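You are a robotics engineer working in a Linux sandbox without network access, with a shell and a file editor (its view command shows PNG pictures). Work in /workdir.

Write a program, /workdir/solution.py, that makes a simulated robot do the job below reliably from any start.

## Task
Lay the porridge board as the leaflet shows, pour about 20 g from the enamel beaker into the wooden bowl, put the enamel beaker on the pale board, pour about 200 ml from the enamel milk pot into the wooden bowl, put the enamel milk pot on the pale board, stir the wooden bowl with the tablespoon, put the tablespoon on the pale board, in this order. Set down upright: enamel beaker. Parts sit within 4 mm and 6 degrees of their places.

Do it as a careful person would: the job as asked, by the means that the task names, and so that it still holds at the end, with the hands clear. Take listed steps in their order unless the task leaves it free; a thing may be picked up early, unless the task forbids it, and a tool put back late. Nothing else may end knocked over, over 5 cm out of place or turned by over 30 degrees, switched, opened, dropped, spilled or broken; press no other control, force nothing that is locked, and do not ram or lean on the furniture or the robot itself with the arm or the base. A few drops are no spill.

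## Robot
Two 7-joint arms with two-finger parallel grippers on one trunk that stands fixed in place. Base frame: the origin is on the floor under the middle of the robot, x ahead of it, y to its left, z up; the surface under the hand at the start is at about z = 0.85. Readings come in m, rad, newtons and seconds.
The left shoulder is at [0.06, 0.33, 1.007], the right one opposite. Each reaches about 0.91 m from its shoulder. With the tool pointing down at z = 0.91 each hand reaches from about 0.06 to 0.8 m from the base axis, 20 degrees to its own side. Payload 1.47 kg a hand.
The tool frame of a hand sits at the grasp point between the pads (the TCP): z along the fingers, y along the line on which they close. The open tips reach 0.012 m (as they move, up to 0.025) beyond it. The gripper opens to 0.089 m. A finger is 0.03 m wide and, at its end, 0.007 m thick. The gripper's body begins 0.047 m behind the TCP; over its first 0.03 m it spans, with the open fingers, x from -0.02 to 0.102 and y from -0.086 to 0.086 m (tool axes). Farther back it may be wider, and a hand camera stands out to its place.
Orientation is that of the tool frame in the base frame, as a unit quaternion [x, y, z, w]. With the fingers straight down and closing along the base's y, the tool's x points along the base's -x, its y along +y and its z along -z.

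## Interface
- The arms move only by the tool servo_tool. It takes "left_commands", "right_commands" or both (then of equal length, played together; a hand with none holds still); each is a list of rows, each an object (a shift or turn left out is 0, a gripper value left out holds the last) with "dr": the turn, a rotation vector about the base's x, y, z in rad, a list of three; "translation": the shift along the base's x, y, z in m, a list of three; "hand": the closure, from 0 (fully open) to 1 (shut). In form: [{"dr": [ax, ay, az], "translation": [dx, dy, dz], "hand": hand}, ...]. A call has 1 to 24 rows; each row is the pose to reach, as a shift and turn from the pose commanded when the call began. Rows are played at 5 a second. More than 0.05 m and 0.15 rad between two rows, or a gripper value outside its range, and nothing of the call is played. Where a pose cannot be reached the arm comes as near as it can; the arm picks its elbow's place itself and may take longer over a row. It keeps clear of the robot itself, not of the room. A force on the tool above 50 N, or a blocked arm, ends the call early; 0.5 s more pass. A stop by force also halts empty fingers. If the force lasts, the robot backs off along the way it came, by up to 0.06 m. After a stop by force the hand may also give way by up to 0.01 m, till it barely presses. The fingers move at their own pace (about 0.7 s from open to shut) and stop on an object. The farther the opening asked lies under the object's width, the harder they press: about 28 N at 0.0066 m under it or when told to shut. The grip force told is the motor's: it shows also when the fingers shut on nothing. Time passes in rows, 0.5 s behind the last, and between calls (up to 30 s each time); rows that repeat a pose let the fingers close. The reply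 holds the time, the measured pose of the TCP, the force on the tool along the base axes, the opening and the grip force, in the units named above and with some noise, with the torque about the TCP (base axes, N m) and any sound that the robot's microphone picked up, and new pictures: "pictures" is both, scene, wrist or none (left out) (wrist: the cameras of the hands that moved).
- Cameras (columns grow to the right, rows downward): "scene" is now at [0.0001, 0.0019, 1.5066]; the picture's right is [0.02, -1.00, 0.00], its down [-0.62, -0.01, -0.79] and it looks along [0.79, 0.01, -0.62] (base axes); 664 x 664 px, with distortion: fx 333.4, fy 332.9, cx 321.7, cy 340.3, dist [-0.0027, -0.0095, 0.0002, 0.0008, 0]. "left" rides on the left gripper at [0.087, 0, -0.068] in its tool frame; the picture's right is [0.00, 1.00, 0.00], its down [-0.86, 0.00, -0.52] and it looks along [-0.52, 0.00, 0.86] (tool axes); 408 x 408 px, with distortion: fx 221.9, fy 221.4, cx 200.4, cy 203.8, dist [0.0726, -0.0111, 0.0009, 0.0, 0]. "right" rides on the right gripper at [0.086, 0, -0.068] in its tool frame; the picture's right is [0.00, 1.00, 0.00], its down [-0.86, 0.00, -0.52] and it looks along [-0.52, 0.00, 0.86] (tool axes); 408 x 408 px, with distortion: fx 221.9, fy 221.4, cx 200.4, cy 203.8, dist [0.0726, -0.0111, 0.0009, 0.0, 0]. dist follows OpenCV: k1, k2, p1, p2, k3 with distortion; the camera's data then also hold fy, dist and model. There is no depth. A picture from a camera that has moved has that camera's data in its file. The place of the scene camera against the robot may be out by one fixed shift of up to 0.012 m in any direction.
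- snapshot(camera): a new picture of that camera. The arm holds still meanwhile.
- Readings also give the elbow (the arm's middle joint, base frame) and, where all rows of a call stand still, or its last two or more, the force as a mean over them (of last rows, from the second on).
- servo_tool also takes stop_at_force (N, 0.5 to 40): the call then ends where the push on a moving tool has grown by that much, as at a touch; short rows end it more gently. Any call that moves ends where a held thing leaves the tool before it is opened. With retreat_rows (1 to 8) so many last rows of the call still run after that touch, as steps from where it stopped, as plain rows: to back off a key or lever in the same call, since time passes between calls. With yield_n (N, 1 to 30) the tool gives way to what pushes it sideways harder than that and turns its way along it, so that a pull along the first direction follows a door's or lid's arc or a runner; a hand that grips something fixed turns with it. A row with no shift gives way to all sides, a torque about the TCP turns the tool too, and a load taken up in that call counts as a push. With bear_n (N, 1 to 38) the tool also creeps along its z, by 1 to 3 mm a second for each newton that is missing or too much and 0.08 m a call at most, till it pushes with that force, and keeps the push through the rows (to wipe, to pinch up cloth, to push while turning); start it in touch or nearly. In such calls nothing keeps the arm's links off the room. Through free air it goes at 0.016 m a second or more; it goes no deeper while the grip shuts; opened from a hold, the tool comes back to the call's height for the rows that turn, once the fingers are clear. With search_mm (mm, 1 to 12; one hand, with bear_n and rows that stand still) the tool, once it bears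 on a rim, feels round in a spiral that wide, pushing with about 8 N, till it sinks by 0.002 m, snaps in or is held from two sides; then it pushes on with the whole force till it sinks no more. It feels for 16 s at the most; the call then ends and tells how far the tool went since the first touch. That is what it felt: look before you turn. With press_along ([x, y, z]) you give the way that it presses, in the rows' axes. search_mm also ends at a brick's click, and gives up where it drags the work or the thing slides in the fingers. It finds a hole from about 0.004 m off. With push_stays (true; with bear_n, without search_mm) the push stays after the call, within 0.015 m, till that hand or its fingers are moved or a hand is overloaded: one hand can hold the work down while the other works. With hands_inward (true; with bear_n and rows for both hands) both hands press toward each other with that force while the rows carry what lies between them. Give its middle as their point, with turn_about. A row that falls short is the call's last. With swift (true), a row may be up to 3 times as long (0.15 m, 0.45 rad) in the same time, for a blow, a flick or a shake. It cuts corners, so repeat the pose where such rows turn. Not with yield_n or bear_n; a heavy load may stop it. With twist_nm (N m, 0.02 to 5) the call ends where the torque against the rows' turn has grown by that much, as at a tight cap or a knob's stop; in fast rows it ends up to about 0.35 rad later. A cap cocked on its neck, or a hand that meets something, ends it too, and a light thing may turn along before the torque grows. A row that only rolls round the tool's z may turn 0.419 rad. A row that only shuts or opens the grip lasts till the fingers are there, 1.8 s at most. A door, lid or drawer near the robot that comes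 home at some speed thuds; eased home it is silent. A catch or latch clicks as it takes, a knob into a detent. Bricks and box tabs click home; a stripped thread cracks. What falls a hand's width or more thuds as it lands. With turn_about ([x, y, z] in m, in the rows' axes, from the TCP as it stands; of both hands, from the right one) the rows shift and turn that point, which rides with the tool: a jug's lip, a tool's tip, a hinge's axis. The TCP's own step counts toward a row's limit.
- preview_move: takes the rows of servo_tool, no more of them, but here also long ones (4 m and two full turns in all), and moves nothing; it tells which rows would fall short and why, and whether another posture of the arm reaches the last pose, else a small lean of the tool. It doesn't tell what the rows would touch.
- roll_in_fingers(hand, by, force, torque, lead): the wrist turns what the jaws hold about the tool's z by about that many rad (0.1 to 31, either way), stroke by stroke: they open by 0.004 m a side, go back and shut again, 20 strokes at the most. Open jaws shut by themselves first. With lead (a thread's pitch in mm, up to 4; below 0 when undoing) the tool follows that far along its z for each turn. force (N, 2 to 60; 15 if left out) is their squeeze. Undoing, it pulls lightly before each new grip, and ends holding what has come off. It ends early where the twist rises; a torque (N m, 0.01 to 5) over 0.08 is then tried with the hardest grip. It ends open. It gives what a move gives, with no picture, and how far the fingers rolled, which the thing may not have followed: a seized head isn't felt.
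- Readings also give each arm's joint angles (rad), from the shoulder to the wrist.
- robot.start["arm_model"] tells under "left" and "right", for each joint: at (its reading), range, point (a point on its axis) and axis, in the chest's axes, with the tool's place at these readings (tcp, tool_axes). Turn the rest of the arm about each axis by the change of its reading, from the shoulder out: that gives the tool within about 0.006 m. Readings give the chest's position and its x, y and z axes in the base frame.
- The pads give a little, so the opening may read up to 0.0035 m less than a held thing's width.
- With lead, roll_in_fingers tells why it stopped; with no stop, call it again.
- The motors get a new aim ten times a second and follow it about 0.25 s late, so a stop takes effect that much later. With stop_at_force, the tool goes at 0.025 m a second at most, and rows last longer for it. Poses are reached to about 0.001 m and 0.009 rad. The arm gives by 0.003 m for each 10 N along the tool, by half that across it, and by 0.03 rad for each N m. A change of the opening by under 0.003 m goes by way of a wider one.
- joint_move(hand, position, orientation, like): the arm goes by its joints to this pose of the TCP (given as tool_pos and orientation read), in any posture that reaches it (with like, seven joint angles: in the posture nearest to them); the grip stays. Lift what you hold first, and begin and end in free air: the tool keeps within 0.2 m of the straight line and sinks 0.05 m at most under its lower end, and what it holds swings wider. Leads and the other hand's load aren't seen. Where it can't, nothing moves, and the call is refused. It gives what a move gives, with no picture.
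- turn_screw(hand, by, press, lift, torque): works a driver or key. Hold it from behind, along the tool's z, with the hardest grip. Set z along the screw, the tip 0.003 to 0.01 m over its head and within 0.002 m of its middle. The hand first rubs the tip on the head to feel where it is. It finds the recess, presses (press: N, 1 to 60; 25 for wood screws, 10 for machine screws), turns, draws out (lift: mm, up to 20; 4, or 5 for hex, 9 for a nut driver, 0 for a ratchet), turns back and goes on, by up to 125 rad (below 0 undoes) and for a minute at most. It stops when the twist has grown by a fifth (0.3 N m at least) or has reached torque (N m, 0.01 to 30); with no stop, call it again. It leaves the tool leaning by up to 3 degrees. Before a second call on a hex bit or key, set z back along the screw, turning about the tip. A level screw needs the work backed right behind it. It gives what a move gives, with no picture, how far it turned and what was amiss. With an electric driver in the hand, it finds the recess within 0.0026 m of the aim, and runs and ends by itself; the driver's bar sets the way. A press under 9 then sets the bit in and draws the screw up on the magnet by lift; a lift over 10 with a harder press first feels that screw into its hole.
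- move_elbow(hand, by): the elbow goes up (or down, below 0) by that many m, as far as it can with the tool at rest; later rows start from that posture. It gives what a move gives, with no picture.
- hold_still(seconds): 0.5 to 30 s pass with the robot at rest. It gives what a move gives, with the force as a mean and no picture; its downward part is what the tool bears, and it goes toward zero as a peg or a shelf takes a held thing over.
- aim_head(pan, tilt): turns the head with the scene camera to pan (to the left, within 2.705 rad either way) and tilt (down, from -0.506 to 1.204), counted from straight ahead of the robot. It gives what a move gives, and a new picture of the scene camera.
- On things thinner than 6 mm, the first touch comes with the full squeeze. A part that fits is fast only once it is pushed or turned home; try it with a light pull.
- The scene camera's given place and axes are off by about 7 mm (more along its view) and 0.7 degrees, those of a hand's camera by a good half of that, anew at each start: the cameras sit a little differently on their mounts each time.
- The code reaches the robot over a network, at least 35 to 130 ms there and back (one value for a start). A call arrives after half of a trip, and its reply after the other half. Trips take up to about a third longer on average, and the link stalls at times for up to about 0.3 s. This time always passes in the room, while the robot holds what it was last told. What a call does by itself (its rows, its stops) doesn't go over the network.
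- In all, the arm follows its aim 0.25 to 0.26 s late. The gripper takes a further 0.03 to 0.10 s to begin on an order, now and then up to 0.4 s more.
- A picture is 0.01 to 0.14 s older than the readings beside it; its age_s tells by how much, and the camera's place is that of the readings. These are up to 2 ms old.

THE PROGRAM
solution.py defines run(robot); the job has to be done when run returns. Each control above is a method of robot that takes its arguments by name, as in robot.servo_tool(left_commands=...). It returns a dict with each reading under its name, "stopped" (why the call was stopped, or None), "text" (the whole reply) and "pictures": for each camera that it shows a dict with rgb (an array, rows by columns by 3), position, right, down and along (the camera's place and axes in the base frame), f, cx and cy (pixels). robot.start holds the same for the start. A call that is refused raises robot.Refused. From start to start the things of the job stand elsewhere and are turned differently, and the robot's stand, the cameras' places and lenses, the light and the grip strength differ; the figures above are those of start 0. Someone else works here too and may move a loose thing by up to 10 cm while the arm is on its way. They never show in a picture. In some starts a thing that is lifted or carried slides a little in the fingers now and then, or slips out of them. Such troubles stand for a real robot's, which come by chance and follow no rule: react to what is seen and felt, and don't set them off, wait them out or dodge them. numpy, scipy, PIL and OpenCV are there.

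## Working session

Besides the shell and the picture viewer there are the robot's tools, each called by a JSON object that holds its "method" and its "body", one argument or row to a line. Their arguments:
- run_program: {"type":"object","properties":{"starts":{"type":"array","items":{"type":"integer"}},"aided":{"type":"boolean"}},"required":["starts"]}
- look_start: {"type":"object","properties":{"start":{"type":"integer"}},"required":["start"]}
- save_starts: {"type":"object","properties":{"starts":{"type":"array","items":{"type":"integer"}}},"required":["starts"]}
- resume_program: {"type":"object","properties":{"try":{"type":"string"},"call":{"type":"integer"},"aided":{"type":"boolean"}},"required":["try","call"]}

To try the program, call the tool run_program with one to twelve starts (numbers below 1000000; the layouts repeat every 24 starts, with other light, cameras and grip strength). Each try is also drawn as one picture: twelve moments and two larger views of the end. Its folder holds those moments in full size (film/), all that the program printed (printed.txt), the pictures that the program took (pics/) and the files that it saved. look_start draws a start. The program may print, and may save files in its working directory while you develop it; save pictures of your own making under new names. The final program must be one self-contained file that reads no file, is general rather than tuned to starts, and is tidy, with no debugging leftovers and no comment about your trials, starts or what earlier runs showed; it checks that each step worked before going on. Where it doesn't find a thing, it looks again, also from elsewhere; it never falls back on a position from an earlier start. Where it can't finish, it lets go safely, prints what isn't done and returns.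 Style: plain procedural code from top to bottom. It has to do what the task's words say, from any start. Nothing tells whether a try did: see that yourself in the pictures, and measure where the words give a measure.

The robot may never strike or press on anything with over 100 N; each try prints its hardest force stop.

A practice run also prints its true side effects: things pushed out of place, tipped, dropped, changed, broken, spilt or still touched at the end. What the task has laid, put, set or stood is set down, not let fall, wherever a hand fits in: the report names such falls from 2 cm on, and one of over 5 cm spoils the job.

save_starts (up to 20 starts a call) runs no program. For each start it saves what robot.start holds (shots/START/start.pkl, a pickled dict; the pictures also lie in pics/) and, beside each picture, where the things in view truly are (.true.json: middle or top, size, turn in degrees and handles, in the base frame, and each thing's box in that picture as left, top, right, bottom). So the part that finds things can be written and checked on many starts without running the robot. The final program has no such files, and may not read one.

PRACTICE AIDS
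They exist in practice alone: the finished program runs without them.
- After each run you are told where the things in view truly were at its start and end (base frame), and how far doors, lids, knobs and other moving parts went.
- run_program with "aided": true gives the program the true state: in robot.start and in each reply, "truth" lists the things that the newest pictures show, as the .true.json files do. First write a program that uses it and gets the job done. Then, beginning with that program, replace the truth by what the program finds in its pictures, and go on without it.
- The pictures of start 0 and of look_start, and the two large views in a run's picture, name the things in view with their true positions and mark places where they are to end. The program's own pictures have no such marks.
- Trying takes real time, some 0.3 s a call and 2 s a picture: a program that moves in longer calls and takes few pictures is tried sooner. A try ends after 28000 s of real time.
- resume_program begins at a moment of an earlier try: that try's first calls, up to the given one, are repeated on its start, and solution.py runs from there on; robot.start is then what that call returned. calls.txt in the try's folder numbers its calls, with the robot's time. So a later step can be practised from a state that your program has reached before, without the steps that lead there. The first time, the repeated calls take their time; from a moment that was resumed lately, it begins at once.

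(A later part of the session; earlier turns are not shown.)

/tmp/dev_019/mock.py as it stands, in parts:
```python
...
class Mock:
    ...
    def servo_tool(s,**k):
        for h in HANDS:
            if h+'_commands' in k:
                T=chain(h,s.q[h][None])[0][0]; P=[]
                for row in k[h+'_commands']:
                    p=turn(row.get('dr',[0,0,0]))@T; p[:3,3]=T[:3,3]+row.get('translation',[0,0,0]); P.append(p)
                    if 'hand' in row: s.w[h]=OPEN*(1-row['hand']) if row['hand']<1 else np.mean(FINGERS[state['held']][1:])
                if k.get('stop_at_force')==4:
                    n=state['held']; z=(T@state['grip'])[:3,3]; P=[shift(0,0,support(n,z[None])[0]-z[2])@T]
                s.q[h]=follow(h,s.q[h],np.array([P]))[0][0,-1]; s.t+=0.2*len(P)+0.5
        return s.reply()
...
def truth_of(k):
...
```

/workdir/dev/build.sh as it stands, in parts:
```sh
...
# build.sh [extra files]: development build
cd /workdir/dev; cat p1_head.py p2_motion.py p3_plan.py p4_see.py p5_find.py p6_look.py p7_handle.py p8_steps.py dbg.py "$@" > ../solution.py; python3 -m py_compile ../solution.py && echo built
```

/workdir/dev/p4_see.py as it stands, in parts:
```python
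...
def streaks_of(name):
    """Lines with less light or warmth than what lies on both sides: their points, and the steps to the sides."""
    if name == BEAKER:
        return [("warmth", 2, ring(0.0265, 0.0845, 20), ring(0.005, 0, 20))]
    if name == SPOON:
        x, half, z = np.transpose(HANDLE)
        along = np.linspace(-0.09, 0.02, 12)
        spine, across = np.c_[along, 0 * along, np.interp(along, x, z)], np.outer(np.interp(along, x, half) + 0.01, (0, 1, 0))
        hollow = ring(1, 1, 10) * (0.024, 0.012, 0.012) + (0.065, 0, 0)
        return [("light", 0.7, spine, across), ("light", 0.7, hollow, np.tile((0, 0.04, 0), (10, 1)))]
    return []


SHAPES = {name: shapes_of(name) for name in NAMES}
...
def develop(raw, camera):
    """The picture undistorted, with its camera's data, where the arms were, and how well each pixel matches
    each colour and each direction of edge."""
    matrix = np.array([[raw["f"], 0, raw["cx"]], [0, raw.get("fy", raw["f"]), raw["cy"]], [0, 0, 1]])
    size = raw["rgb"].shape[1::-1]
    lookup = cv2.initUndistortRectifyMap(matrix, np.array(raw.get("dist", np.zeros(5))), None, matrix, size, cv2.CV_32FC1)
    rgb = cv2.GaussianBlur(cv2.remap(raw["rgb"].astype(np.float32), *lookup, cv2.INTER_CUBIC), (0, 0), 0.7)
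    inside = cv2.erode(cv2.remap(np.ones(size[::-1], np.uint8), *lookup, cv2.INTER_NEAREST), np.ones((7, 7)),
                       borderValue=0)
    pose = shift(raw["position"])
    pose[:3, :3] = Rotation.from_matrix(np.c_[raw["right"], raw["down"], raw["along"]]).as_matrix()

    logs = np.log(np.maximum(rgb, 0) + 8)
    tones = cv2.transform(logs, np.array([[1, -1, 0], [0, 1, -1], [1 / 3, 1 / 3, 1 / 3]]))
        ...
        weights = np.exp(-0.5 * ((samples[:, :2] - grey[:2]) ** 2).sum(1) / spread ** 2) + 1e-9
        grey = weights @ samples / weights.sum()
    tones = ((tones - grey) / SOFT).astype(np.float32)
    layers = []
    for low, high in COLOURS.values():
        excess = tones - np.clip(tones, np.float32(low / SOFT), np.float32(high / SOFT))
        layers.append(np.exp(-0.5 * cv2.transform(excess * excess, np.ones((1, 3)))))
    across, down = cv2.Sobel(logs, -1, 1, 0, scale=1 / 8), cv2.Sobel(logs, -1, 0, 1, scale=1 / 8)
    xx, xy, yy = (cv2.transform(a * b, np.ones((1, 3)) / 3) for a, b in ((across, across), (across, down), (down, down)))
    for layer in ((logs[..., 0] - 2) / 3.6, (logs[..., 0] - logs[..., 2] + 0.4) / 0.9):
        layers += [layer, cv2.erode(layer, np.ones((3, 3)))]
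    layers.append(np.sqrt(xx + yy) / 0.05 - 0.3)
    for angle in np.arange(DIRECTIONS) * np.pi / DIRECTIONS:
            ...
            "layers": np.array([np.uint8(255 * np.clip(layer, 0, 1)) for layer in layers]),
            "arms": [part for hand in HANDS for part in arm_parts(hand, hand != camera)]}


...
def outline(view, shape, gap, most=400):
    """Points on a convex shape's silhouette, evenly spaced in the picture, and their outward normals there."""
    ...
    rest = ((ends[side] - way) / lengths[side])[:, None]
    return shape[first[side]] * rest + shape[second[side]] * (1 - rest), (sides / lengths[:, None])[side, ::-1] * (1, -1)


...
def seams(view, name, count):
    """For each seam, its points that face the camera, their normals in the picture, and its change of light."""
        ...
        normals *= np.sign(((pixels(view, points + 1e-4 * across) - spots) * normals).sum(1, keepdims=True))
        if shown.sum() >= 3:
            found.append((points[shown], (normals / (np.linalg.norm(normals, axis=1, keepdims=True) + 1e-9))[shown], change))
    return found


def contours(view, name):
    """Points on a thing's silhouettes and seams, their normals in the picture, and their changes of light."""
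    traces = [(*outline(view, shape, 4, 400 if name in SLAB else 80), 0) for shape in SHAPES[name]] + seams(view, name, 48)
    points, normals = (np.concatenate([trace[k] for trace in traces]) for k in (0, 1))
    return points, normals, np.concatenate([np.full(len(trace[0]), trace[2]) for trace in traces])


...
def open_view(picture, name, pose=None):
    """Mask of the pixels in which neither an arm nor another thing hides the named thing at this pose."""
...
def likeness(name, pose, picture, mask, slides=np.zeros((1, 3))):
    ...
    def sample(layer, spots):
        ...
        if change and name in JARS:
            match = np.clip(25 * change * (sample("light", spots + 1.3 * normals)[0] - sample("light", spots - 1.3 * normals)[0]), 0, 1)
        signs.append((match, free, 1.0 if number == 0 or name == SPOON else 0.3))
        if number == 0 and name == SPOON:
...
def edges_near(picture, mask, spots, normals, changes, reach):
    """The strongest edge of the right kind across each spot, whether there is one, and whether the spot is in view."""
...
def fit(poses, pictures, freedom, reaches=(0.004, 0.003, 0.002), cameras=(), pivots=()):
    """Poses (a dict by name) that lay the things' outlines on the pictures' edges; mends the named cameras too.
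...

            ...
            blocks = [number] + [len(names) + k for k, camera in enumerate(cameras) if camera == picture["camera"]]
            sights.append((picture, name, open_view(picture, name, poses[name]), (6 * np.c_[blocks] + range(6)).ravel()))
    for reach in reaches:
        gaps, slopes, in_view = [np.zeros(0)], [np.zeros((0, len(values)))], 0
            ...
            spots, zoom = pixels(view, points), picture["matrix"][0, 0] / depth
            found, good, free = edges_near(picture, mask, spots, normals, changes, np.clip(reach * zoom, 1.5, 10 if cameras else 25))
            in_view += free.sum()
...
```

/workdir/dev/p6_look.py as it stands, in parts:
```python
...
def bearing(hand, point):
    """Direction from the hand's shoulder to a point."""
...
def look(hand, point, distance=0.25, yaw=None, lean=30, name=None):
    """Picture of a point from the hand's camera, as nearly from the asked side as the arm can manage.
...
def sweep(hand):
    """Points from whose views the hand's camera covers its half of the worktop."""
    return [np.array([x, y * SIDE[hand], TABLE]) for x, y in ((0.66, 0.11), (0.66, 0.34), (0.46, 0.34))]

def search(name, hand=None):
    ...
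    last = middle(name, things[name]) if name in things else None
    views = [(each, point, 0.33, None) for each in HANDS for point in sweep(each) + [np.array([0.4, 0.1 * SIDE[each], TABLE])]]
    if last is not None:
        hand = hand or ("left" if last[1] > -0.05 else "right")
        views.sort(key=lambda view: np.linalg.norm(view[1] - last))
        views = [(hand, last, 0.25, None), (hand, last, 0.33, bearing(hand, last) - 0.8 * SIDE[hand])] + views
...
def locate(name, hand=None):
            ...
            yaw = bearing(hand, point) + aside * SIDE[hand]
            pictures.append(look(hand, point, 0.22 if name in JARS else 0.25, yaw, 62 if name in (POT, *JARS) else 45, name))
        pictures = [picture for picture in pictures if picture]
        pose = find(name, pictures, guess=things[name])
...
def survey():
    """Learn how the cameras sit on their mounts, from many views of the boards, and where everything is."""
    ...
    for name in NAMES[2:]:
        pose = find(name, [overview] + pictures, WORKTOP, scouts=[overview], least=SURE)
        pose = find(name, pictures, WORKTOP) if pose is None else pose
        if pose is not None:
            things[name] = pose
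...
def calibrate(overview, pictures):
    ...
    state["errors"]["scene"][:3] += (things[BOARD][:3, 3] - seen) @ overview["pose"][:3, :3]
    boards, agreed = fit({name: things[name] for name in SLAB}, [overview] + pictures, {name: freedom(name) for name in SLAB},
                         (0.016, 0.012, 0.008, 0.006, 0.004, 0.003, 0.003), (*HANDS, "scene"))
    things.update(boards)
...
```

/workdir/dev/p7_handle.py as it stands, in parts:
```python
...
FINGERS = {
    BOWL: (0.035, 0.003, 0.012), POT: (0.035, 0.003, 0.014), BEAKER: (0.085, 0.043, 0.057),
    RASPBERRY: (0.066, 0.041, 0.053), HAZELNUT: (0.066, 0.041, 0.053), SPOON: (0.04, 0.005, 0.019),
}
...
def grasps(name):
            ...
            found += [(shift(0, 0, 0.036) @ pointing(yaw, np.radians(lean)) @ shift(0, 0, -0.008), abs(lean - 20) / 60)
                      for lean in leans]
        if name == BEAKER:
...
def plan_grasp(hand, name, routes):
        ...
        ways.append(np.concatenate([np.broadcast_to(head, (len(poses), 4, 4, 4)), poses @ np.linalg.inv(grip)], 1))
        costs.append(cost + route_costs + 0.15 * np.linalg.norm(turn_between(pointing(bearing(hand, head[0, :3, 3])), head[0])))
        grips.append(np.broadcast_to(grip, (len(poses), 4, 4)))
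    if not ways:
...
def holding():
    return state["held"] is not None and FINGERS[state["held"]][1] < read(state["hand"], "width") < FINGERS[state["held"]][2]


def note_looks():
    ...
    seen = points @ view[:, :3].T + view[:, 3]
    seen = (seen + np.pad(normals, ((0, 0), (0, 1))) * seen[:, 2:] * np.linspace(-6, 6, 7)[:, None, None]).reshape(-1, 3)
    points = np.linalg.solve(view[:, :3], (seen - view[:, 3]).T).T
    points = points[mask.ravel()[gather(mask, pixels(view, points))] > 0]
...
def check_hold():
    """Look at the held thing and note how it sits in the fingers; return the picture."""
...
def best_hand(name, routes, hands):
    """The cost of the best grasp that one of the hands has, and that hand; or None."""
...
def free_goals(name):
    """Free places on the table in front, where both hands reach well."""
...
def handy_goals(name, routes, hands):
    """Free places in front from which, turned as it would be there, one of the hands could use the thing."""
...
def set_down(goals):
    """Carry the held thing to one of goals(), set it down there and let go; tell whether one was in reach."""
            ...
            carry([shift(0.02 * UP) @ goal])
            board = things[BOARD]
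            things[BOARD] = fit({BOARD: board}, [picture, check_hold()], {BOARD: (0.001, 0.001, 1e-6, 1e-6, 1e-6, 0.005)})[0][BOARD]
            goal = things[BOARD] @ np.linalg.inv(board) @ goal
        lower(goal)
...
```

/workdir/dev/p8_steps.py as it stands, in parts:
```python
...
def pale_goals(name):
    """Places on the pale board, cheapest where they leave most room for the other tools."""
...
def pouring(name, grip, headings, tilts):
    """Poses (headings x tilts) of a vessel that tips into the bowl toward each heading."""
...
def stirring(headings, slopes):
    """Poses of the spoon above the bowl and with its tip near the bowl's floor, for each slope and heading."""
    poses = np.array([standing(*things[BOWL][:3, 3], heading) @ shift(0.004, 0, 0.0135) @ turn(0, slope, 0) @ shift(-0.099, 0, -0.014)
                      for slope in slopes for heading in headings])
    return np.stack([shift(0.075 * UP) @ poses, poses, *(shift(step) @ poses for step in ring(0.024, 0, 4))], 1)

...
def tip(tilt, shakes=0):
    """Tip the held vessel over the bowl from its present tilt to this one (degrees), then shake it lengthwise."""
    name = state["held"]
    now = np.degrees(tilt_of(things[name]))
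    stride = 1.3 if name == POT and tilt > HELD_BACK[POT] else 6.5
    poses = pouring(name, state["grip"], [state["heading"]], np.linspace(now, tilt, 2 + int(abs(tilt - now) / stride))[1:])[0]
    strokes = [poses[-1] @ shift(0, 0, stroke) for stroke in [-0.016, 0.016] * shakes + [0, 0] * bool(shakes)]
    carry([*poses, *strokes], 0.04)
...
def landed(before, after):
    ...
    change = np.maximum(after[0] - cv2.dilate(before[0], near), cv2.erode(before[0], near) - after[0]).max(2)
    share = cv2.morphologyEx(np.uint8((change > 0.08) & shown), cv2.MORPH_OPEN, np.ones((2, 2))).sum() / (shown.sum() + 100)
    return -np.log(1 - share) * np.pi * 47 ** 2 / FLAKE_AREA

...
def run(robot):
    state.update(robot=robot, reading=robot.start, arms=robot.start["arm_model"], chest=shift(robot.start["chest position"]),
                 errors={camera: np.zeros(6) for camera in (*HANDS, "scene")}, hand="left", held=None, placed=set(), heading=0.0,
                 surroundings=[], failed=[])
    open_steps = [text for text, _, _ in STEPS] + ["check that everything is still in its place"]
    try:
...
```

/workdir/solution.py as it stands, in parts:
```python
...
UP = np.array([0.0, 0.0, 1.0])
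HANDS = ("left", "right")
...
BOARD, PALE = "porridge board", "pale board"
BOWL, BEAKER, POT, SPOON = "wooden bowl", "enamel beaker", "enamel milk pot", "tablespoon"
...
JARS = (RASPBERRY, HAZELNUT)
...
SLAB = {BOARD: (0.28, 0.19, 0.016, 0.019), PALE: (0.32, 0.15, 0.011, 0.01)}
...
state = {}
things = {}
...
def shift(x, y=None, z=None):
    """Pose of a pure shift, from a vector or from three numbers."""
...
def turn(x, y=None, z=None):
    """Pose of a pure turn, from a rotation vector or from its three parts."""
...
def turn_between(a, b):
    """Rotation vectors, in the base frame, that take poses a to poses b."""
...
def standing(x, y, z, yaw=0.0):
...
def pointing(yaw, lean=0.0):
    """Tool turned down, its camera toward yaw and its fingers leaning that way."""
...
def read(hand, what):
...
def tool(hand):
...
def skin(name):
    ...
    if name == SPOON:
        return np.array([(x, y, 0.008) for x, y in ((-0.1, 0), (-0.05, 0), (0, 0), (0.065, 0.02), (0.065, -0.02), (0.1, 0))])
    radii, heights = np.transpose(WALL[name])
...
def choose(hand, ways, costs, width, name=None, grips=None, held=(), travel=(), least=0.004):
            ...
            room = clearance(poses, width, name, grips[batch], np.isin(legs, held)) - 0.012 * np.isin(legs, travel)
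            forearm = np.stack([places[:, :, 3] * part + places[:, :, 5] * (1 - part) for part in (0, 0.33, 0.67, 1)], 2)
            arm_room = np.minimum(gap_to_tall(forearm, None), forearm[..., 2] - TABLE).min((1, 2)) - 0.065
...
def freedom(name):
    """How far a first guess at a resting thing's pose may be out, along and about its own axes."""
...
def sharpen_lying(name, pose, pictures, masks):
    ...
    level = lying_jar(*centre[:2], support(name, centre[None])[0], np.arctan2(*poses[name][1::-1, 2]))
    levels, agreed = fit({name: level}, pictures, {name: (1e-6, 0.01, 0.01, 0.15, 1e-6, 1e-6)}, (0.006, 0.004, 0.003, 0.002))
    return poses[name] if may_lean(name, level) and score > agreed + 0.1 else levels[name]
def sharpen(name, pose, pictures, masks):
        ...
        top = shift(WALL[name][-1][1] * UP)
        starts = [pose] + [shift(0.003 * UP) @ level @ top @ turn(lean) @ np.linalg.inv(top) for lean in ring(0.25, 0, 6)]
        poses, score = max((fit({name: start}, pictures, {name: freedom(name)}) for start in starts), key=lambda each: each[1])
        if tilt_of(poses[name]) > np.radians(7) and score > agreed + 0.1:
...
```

```bash
cd /workdir && cp solution.py /tmp/before_wrap.py && python - <<'E'
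import glob
cuts=[
 ("return np.array([(x, y, 0.008) for x, y in ((-0.1, 0)", " for x, y in", 25),
 ("forearm = np.stack([places[:, :, 3] * part", " for part in", 32),
 ("spine, across = np.c_[along", None, 0),
 ("lookup = cv2.initUndistortRectifyMap", " cv2.CV_32FC1", 41),
 ("xx, xy, yy = (cv2.transform", " for a, b in", 18),
 ("return shape[first[side]] * rest", None, 0),
 ("found.append((points[shown], (normals /", None, 0),
 ("traces = [(*outline(view, shape, 4, 400", None, 0),
 ("match = np.clip(25 * change", None, 0),
 ("sights.append((picture, name, open_view", None, 0),
 ("found, good, free = edges_near(", " np.clip(reach", 43),
 ("levels, agreed = fit({name: level}", " (0.006, 0.004", 25),
 ("starts = [pose] + [shift(0.003 * UP)", " for lean in", 27),
 ("poses, score = max((fit({name: start}", " key=lambda", 27),
 ("views = [(each, point, 0.33, None)", " for each in HANDS", 13),
 ("pictures.append(look(hand, point, 0.22", None, 0),
 ("boards, agreed = fit({name: things[name]", None, 0),
 ("costs.append(cost + route_costs", None, 0),
 ('return state["held"] is not None and FINGERS', None, 0),
 ("seen = (seen + np.pad(", None, 0),
 ("things[BOARD] = fit({BOARD: board}", None, 0),
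 ("poses = np.array([standing(*things[BOWL][:3, 3], heading) @ shift(0.004", None, 0),
 ('poses = pouring(name, state["grip"], [state["heading"]]', None, 0),
 ("share = cv2.morphologyEx(", None, 0),
]
for f in glob.glob('dev/p[1-8]*.py'):
    L=open(f).read().split('\n')
    for i,l in enumerate(L):
        for start,at,ind in cuts:
            if at and l.lstrip().startswith(start) and len(l)>120:
                k=l.index(at); L[i]=l[:k]+'\n'+' '*ind+l[k+1:]
    open(f,'w').write('\n'.join(L))
def rep(f,old,new):
    p='dev/'+f; s=open(p).read(); assert s.count(old)==1,(f,old,s.count(old)); open(p,'w').write(s.replace(old,new))
rep('p4_see.py','''        spine, across = np.c_[along, 0 * along, np.interp(along, x, z)], np.outer(np.interp(along, x, half) + 0.01, (0, 1, 0))
''','''        spine = np.c_[along, 0 * along, np.interp(along, x, z)]
        across = np.outer(np.interp(along, x, half) + 0.01, (0, 1, 0))
''')
rep('p4_see.py','''    return shape[first[side]] * rest + shape[second[side]] * (1 - rest), (sides / lengths[:, None])[side, ::-1] * (1, -1)
''','''    normals = (sides / lengths[:, None])[side, ::-1] * (1, -1)
    return shape[first[side]] * rest + shape[second[side]] * (1 - rest), normals
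''')
rep('p4_see.py','''        if shown.sum() >= 3:
            found.append((points[shown], (normals / (np.linalg.norm(normals, axis=1, keepdims=True) + 1e-9))[shown], change))
''','''        normals /= np.linalg.norm(normals, axis=1, keepdims=True) + 1e-9
        if shown.sum() >= 3:
            found.append((points[shown], normals[shown], change))
''')
rep('p4_see.py','''for shape in SHAPES[name]] + seams(view, name, 48)
''','''for shape in SHAPES[name]]
    traces += seams(view, name, 48)
''')
rep('p4_see.py','''            match = np.clip(25 * change * (sample("light", spots + 1.3 * normals)[0] - sample("light", spots - 1.3 * normals)[0]), 0, 1)
''','''            rise = sample("light", spots + 1.3 * normals)[0] - sample("light", spots - 1.3 * normals)[0]
            match = np.clip(25 * change * rise, 0, 1)
''')
rep('p4_see.py','''            sights.append((picture, name, open_view(picture, name, poses[name]), (6 * np.c_[blocks] + range(6)).ravel()))
''','''            columns = (6 * np.c_[blocks] + range(6)).ravel()
            sights.append((picture, name, open_view(picture, name, poses[name]), columns))
''')
rep('p6_look.py','''            pictures.append(look(hand, point, 0.22 if name in JARS else 0.25, yaw, 62 if name in (POT, *JARS) else 45, name))
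''','''            lean = 62 if name in (POT, *JARS) else 45
            pictures.append(look(hand, point, 0.22 if name in JARS else 0.25, yaw, lean, name))
''')
rep('p6_look.py','''[overview] + pictures, {name: freedom(name) for name in SLAB},
                         (0.016,''','''[overview] + pictures,
                         {name: freedom(name) for name in SLAB},
                         (0.016,''')
rep('p7_handle.py','''        costs.append(cost + route_costs + 0.15 * np.linalg.norm(turn_between(pointing(bearing(hand, head[0, :3, 3])), head[0])))
''','''        twist = turn_between(pointing(bearing(hand, head[0, :3, 3])), head[0])
        costs.append(cost + route_costs + 0.15 * np.linalg.norm(twist))
''')
rep('p7_handle.py','''    return state["held"] is not None and FINGERS[state["held"]][1] < read(state["hand"], "width") < FINGERS[state["held"]][2]
''','''    name = state["held"]
    return name is not None and FINGERS[name][1] < read(state["hand"], "width") < FINGERS[name][2]
''')
rep('p7_handle.py','''    seen = (seen + np.pad(normals, ((0, 0), (0, 1))) * seen[:, 2:] * np.linspace(-6, 6, 7)[:, None, None]).reshape(-1, 3)
''','''    band = np.pad(normals, ((0, 0), (0, 1))) * seen[:, 2:] * np.linspace(-6, 6, 7)[:, None, None]
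    seen = (seen + band).reshape(-1, 3)
''')
rep('p7_handle.py','''            board = things[BOARD]
            things[BOARD] = fit({BOARD: board}, [picture, check_hold()], {BOARD: (0.001, 0.001, 1e-6, 1e-6, 1e-6, 0.005)})[0][BOARD]
''','''            board, doubt = things[BOARD], (0.001, 0.001, 1e-6, 1e-6, 1e-6, 0.005)
            things.update(fit({BOARD: board}, [picture, check_hold()], {BOARD: doubt})[0])
''')
rep('p8_steps.py','''    poses = np.array([standing(*things[BOWL][:3, 3], heading) @ shift(0.004, 0, 0.0135) @ turn(0, slope, 0) @ shift(-0.099, 0, -0.014)
                      for slope in slopes for heading in headings])
''','''    dipped = [shift(0.004, 0, 0.0135) @ turn(0, slope, 0) @ shift(-0.099, 0, -0.014) for slope in slopes]
    poses = np.array([standing(*things[BOWL][:3, 3], heading) @ pose for pose in dipped for heading in headings])
''')
rep('p8_steps.py','''    poses = pouring(name, state["grip"], [state["heading"]], np.linspace(now, tilt, 2 + int(abs(tilt - now) / stride))[1:])[0]
''','''    tilts = np.linspace(now, tilt, 2 + int(abs(tilt - now) / stride))[1:]
    poses = pouring(name, state["grip"], [state["heading"]], tilts)[0]
''')
rep('p8_steps.py','''    share = cv2.morphologyEx(np.uint8((change > 0.08) & shown), cv2.MORPH_OPEN, np.ones((2, 2))).sum() / (shown.sum() + 100)
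    return -np.log(1 - share)''','''    changed = cv2.morphologyEx(np.uint8((change > 0.08) & shown), cv2.MORPH_OPEN, np.ones((2, 2)))
    return -np.log(1 - changed.sum() / (shown.sum() + 100))''')
rep('p8_steps.py','''    state.update(robot=robot, reading=robot.start, arms=robot.start["arm_model"], chest=shift(robot.start["chest position"]),
                 errors={camera: np.zeros(6) for camera in (*HANDS, "scene")}, hand="left", held=None, placed=set(), heading=0.0,
                 surroundings=[], failed=[])
''','''    state.clear()
    state.update(robot=robot, reading=robot.start, arms=robot.start["arm_model"],
                 chest=shift(robot.start["chest position"]), errors={each: np.zeros(6) for each in (*HANDS, "scene")},
                 hand="left", held=None, placed=set(), heading=0.0, surroundings=[], failed=[])
    things.clear()
''')
E
python dev/final.py; diff /tmp/before_wrap.py solution.py | grep '^>' | cut -c1-125
cat > /tmp/e1.py <<'E'
exec(open('/workdir/dev/mock.py').read().split("if __name__")[0])
TRUE=truth_of(3); OUT=[]
r=Mock(3); state.update(robot=r,reading=r.start,hand='left',held=None,placed=set(),failed=[],heading=0); survey()
# no free place at all
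e=(np.zeros((0,4,4)),np.zeros(0))
for n in (BOWL,SPOON):
    try:
        print(best_hand(n,partial(routes_to,n,e),HANDS))
        state.update(held=n,grip=np.linalg.inv(tool('left'))@things[n]); print(set_down(lambda:e)); state['held']=None
    except Exception: traceback.print_exc()
g=gap_to_flat; gap_to_flat=lambda p:g(p)*0
for n in (BOWL,SPOON):
    try: print([a.shape for a in free_goals(n)],[a.shape for a in handy_goals(n,None,HANDS)])
    except Exception: traceback.print_exc()
gap_to_tall=lambda p,n:np.zeros(p.shape[:-1])
try: print([a.shape for a in pale_goals(POT)])
except Exception: traceback.print_exc()
E
python /tmp/e1.py
```

```text
undefined set()
unused set()
1846 lines; long: []
>         return np.array([(x, y, 0.008)
>                          for x, y in ((-0.1, 0), (-0.05, 0), (0, 0), (0.065, 0.02), (0.065, -0.02), (0.1, 0))])
>             forearm = np.stack([places[:, :, 3] * part + places[:, :, 5] * (1 - part)
>                                 for part in (0, 0.33, 0.67, 1)], 2)
>         spine = np.c_[along, 0 * along, np.interp(along, x, z)]
>         across = np.outer(np.interp(along, x, half) + 0.01, (0, 1, 0))
>     lookup = cv2.initUndistortRectifyMap(matrix, np.array(raw.get("dist", np.zeros(5))), None, matrix, size,
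>                                          cv2.CV_32FC1)
>     xx, xy, yy = (cv2.transform(a * b, np.ones((1, 3)) / 3)
>                   for a, b in ((across, across), (across, down), (down, down)))
>     normals = (sides / lengths[:, None])[side, ::-1] * (1, -1)
>     return shape[first[side]] * rest + shape[second[side]] * (1 - rest), normals
>         normals /= np.linalg.norm(normals, axis=1, keepdims=True) + 1e-9
>             found.append((points[shown], normals[shown], change))
>     traces = [(*outline(view, shape, 4, 400 if name in SLAB else 80), 0) for shape in SHAPES[name]]
>     traces += seams(view, name, 48)
>             rise = sample("light", spots + 1.3 * normals)[0] - sample("light", spots - 1.3 * normals)[0]
>             match = np.clip(25 * change * rise, 0, 1)
>             columns = (6 * np.c_[blocks] + range(6)).ravel()
>             sights.append((picture, name, open_view(picture, name, poses[name]), columns))
>             found, good, free = edges_near(picture, mask, spots, normals, changes,
>                                            np.clip(reach * zoom, 1.5, 10 if cameras else 25))
>     levels, agreed = fit({name: level}, pictures, {name: (1e-6, 0.01, 0.01, 0.15, 1e-6, 1e-6)},
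>                          (0.006, 0.004, 0.003, 0.002))
>         starts = [pose] + [shift(0.003 * UP) @ level @ top @ turn(lean) @ np.linalg.inv(top)
>                            for lean in ring(0.25, 0, 6)]
>         poses, score = max((fit({name: start}, pictures, {name: freedom(name)}) for start in starts),
>                            key=lambda each: each[1])
>     views = [(each, point, 0.33, None)
>              for each in HANDS for point in sweep(each) + [np.array([0.4, 0.1 * SIDE[each], TABLE])]]
>             lean = 62 if name in (POT, *JARS) else 45
>             pictures.append(look(hand, point, 0.22 if name in JARS else 0.25, yaw, lean, name))
>     boards, agreed = fit({name: things[name] for name in SLAB}, [overview] + pictures,
>                          {name: freedom(name) for name in SLAB},
>         twist = turn_between(pointing(bearing(hand, head[0, :3, 3])), head[0])
>         costs.append(cost + route_costs + 0.15 * np.linalg.norm(twist))
>     name = state["held"]
>     return name is not None and FINGERS[name][1] < read(state["hand"], "width") < FINGERS[name][2]
>     band = np.pad(normals, ((0, 0), (0, 1))) * seen[:, 2:] * np.linspace(-6, 6, 7)[:, None, None]
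>     seen = (seen + band).reshape(-1, 3)
>             board, doubt = things[BOARD], (0.001, 0.001, 1e-6, 1e-6, 1e-6, 0.005)
>             things.update(fit({BOARD: board}, [picture, check_hold()], {BOARD: doubt})[0])
>     dipped = [shift(0.004, 0, 0.0135) @ turn(0, slope, 0) @ shift(-0.099, 0, -0.014) for slope in slopes]
>     poses = np.array([standing(*things[BOWL][:3, 3], heading) @ pose for pose in dipped for heading in headings])
>     tilts = np.linspace(now, tilt, 2 + int(abs(tilt - now) / stride))[1:]
>     poses = pouring(name, state["grip"], [state["heading"]], tilts)[0]
>     changed = cv2.morphologyEx(np.uint8((change > 0.08) & shown), cv2.MORPH_OPEN, np.ones((2, 2)))
>     return -np.log(1 - changed.sum() / (shown.sum() + 100)) * np.pi * 47 ** 2 / FLAKE_AREA
>     state.clear()
>     state.update(robot=robot, reading=robot.start, arms=robot.start["arm_model"],
>                  chest=shift(robot.start["chest position"]), errors={each: np.zeros(6) for each in (*HANDS, "scene")},
>                  hand="left", held=None, placed=set(), heading=0.0, surroundings=[], failed=[])
>     things.clear()
None
False
None
False
[(0, 4, 4), (0,)] [(0, 4, 4), (0,)]
[(0, 4, 4), (0,)] [(0, 4, 4), (0,)]
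[(0, 4, 4), (0,)]
```

```bash
cd /workdir && (python dev/mock.py "[4, 13]" 2>&1 | grep -v "^Done\|^Poured" | cut -c1-300 > /tmp/o1 & python dev/mock.py "[8, 23]" 2>&1 | grep -v "^Done\|^Poured" | cut -c1-300 > /tmp/o2; wait; sleep 20; cat /tmp/o1 /tmp/o2)
```

```text
Trouble: the tablespoon could not be taken.
Not done: stir the wooden bowl.
Not done: put the tablespoon on the pale board.
Not done: check that everything is still in its place.
4 sim 964 cpu 166 | Gl0.4/31 Pl0.2/31 | Gl0.5/28 Pl0.6/28 | Gl0.7/24 Pl0.6/24 | Gl2.9/16 | Pl1.1/43 (0,35) | Gr1.5/47 Pr1.6/45 Gl1.4/16 | Pl1.5/30 (100,5) | ('recover', Trouble('the tablespoon could not be taken'))
Trouble: the tablespoon could not be taken.
Not done: stir the wooden bowl.
Not done: put the tablespoon on the pale board.
Not done: check that everything is still in its place.
13 sim 967 cpu 222 | Gl0.6/40 Pl0.2/40 | Gl1.2/24 Pl0.6/29 | Gl1.3/13 Pl1.2/13 | Gl2.0/22 | Pl1.4/36 (0,35) | Gl2.3/15 | Pl0.7/29 (100,5) | ('recover', Trouble('the tablespoon could not be taken'))
Trouble: the tablespoon could not be taken.
Not done: stir the wooden bowl.
Not done: put the tablespoon on the pale board.
Not done: check that everything is still in its place.
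8 sim 885 cpu 249 | Gl0.6/27 Pl0.2/25 | Gl1.4/27 Pl1.7/21 | Gl4.3/31 Pl2.6/39 Gr1.8/20 Pr1.8/20 | Gl3.0/15 | Pl1.2/44 (0,35) | Gl2.8/15 | Pl0.6/29 (100,5) | ('recover', Trouble('the tablespoon could not be taken'))
Trouble: the tablespoon could not be taken.
Not done: stir the wooden bowl.
Not done: put the tablespoon on the pale board.
Not done: check that everything is still in its place.
23 sim 990 cpu 204 | Gl0.6/48 Pl0.2/48 | Gl1.0/26 Pl0.6/26 | Gl1.9/10 Pl2.1/10 | Gr2.3/22 Pr1.1/23 Gl2.2/19 | Pl1.6/44 (-0,35) | Gr0.9/47 Pr0.9/45 Gl1.9/16 | Pl3.5/36 (100,-15) | ('recover', Trouble('the tablespoon could not be taken'))
```

```bash
cd /workdir && sed -i "s/if row\['hand'\]<1 else np.mean(FINGERS\[state\['held'\]\]\[1:\])/if row['hand']<1 else 0.016 if state['held']==SPOON else np.mean(FINGERS[state['held']][1:])/" dev/mock.py && grep -c "0.016 if state" dev/mock.py; python dev/mock.py "[4]" > /tmp/o1 2>&1 & python dev/mock.py "[23]" > /tmp/o2 2>&1; wait; cat /tmp/o1 /tmp/o2 | grep -v "^Done\|^Poured" | cut -c1-300; python dev/final.py; python -m py_compile solution.py; grep -c "debug" solution.py; cp solution.py /tmp/final_020.py
```

```text
1
4 sim 380 cpu 53 | Gl0.4/31 Pl0.2/31 | Gl0.5/28 Pl0.6/28 | Gl0.7/24 Pl0.6/24 | Gl2.9/16 | Pl1.1/43 (0,35) | Gr1.5/47 Pr1.6/45 Gl1.4/16 | Pl1.5/30 (100,5) | Gl3.5/13 | Pl3.6/13 (-50,-45)
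23 sim 433 cpu 61 | Gl0.6/48 Pl0.2/48 | Gl1.0/26 Pl0.6/26 | Gl1.9/10 Pl2.1/10 | Gr2.3/22 Pr1.1/23 Gl2.2/19 | Pl1.6/44 (-0,35) | Gr0.9/47 Pr0.9/45 Gl1.9/16 | Pl3.5/36 (100,-15) | Gr2.6/47 Pr1.7/35 Gl3.1/13 | Pl3.7/17 (-60,-35)
undefined set()
unused set()
1846 lines; long: []
0
```

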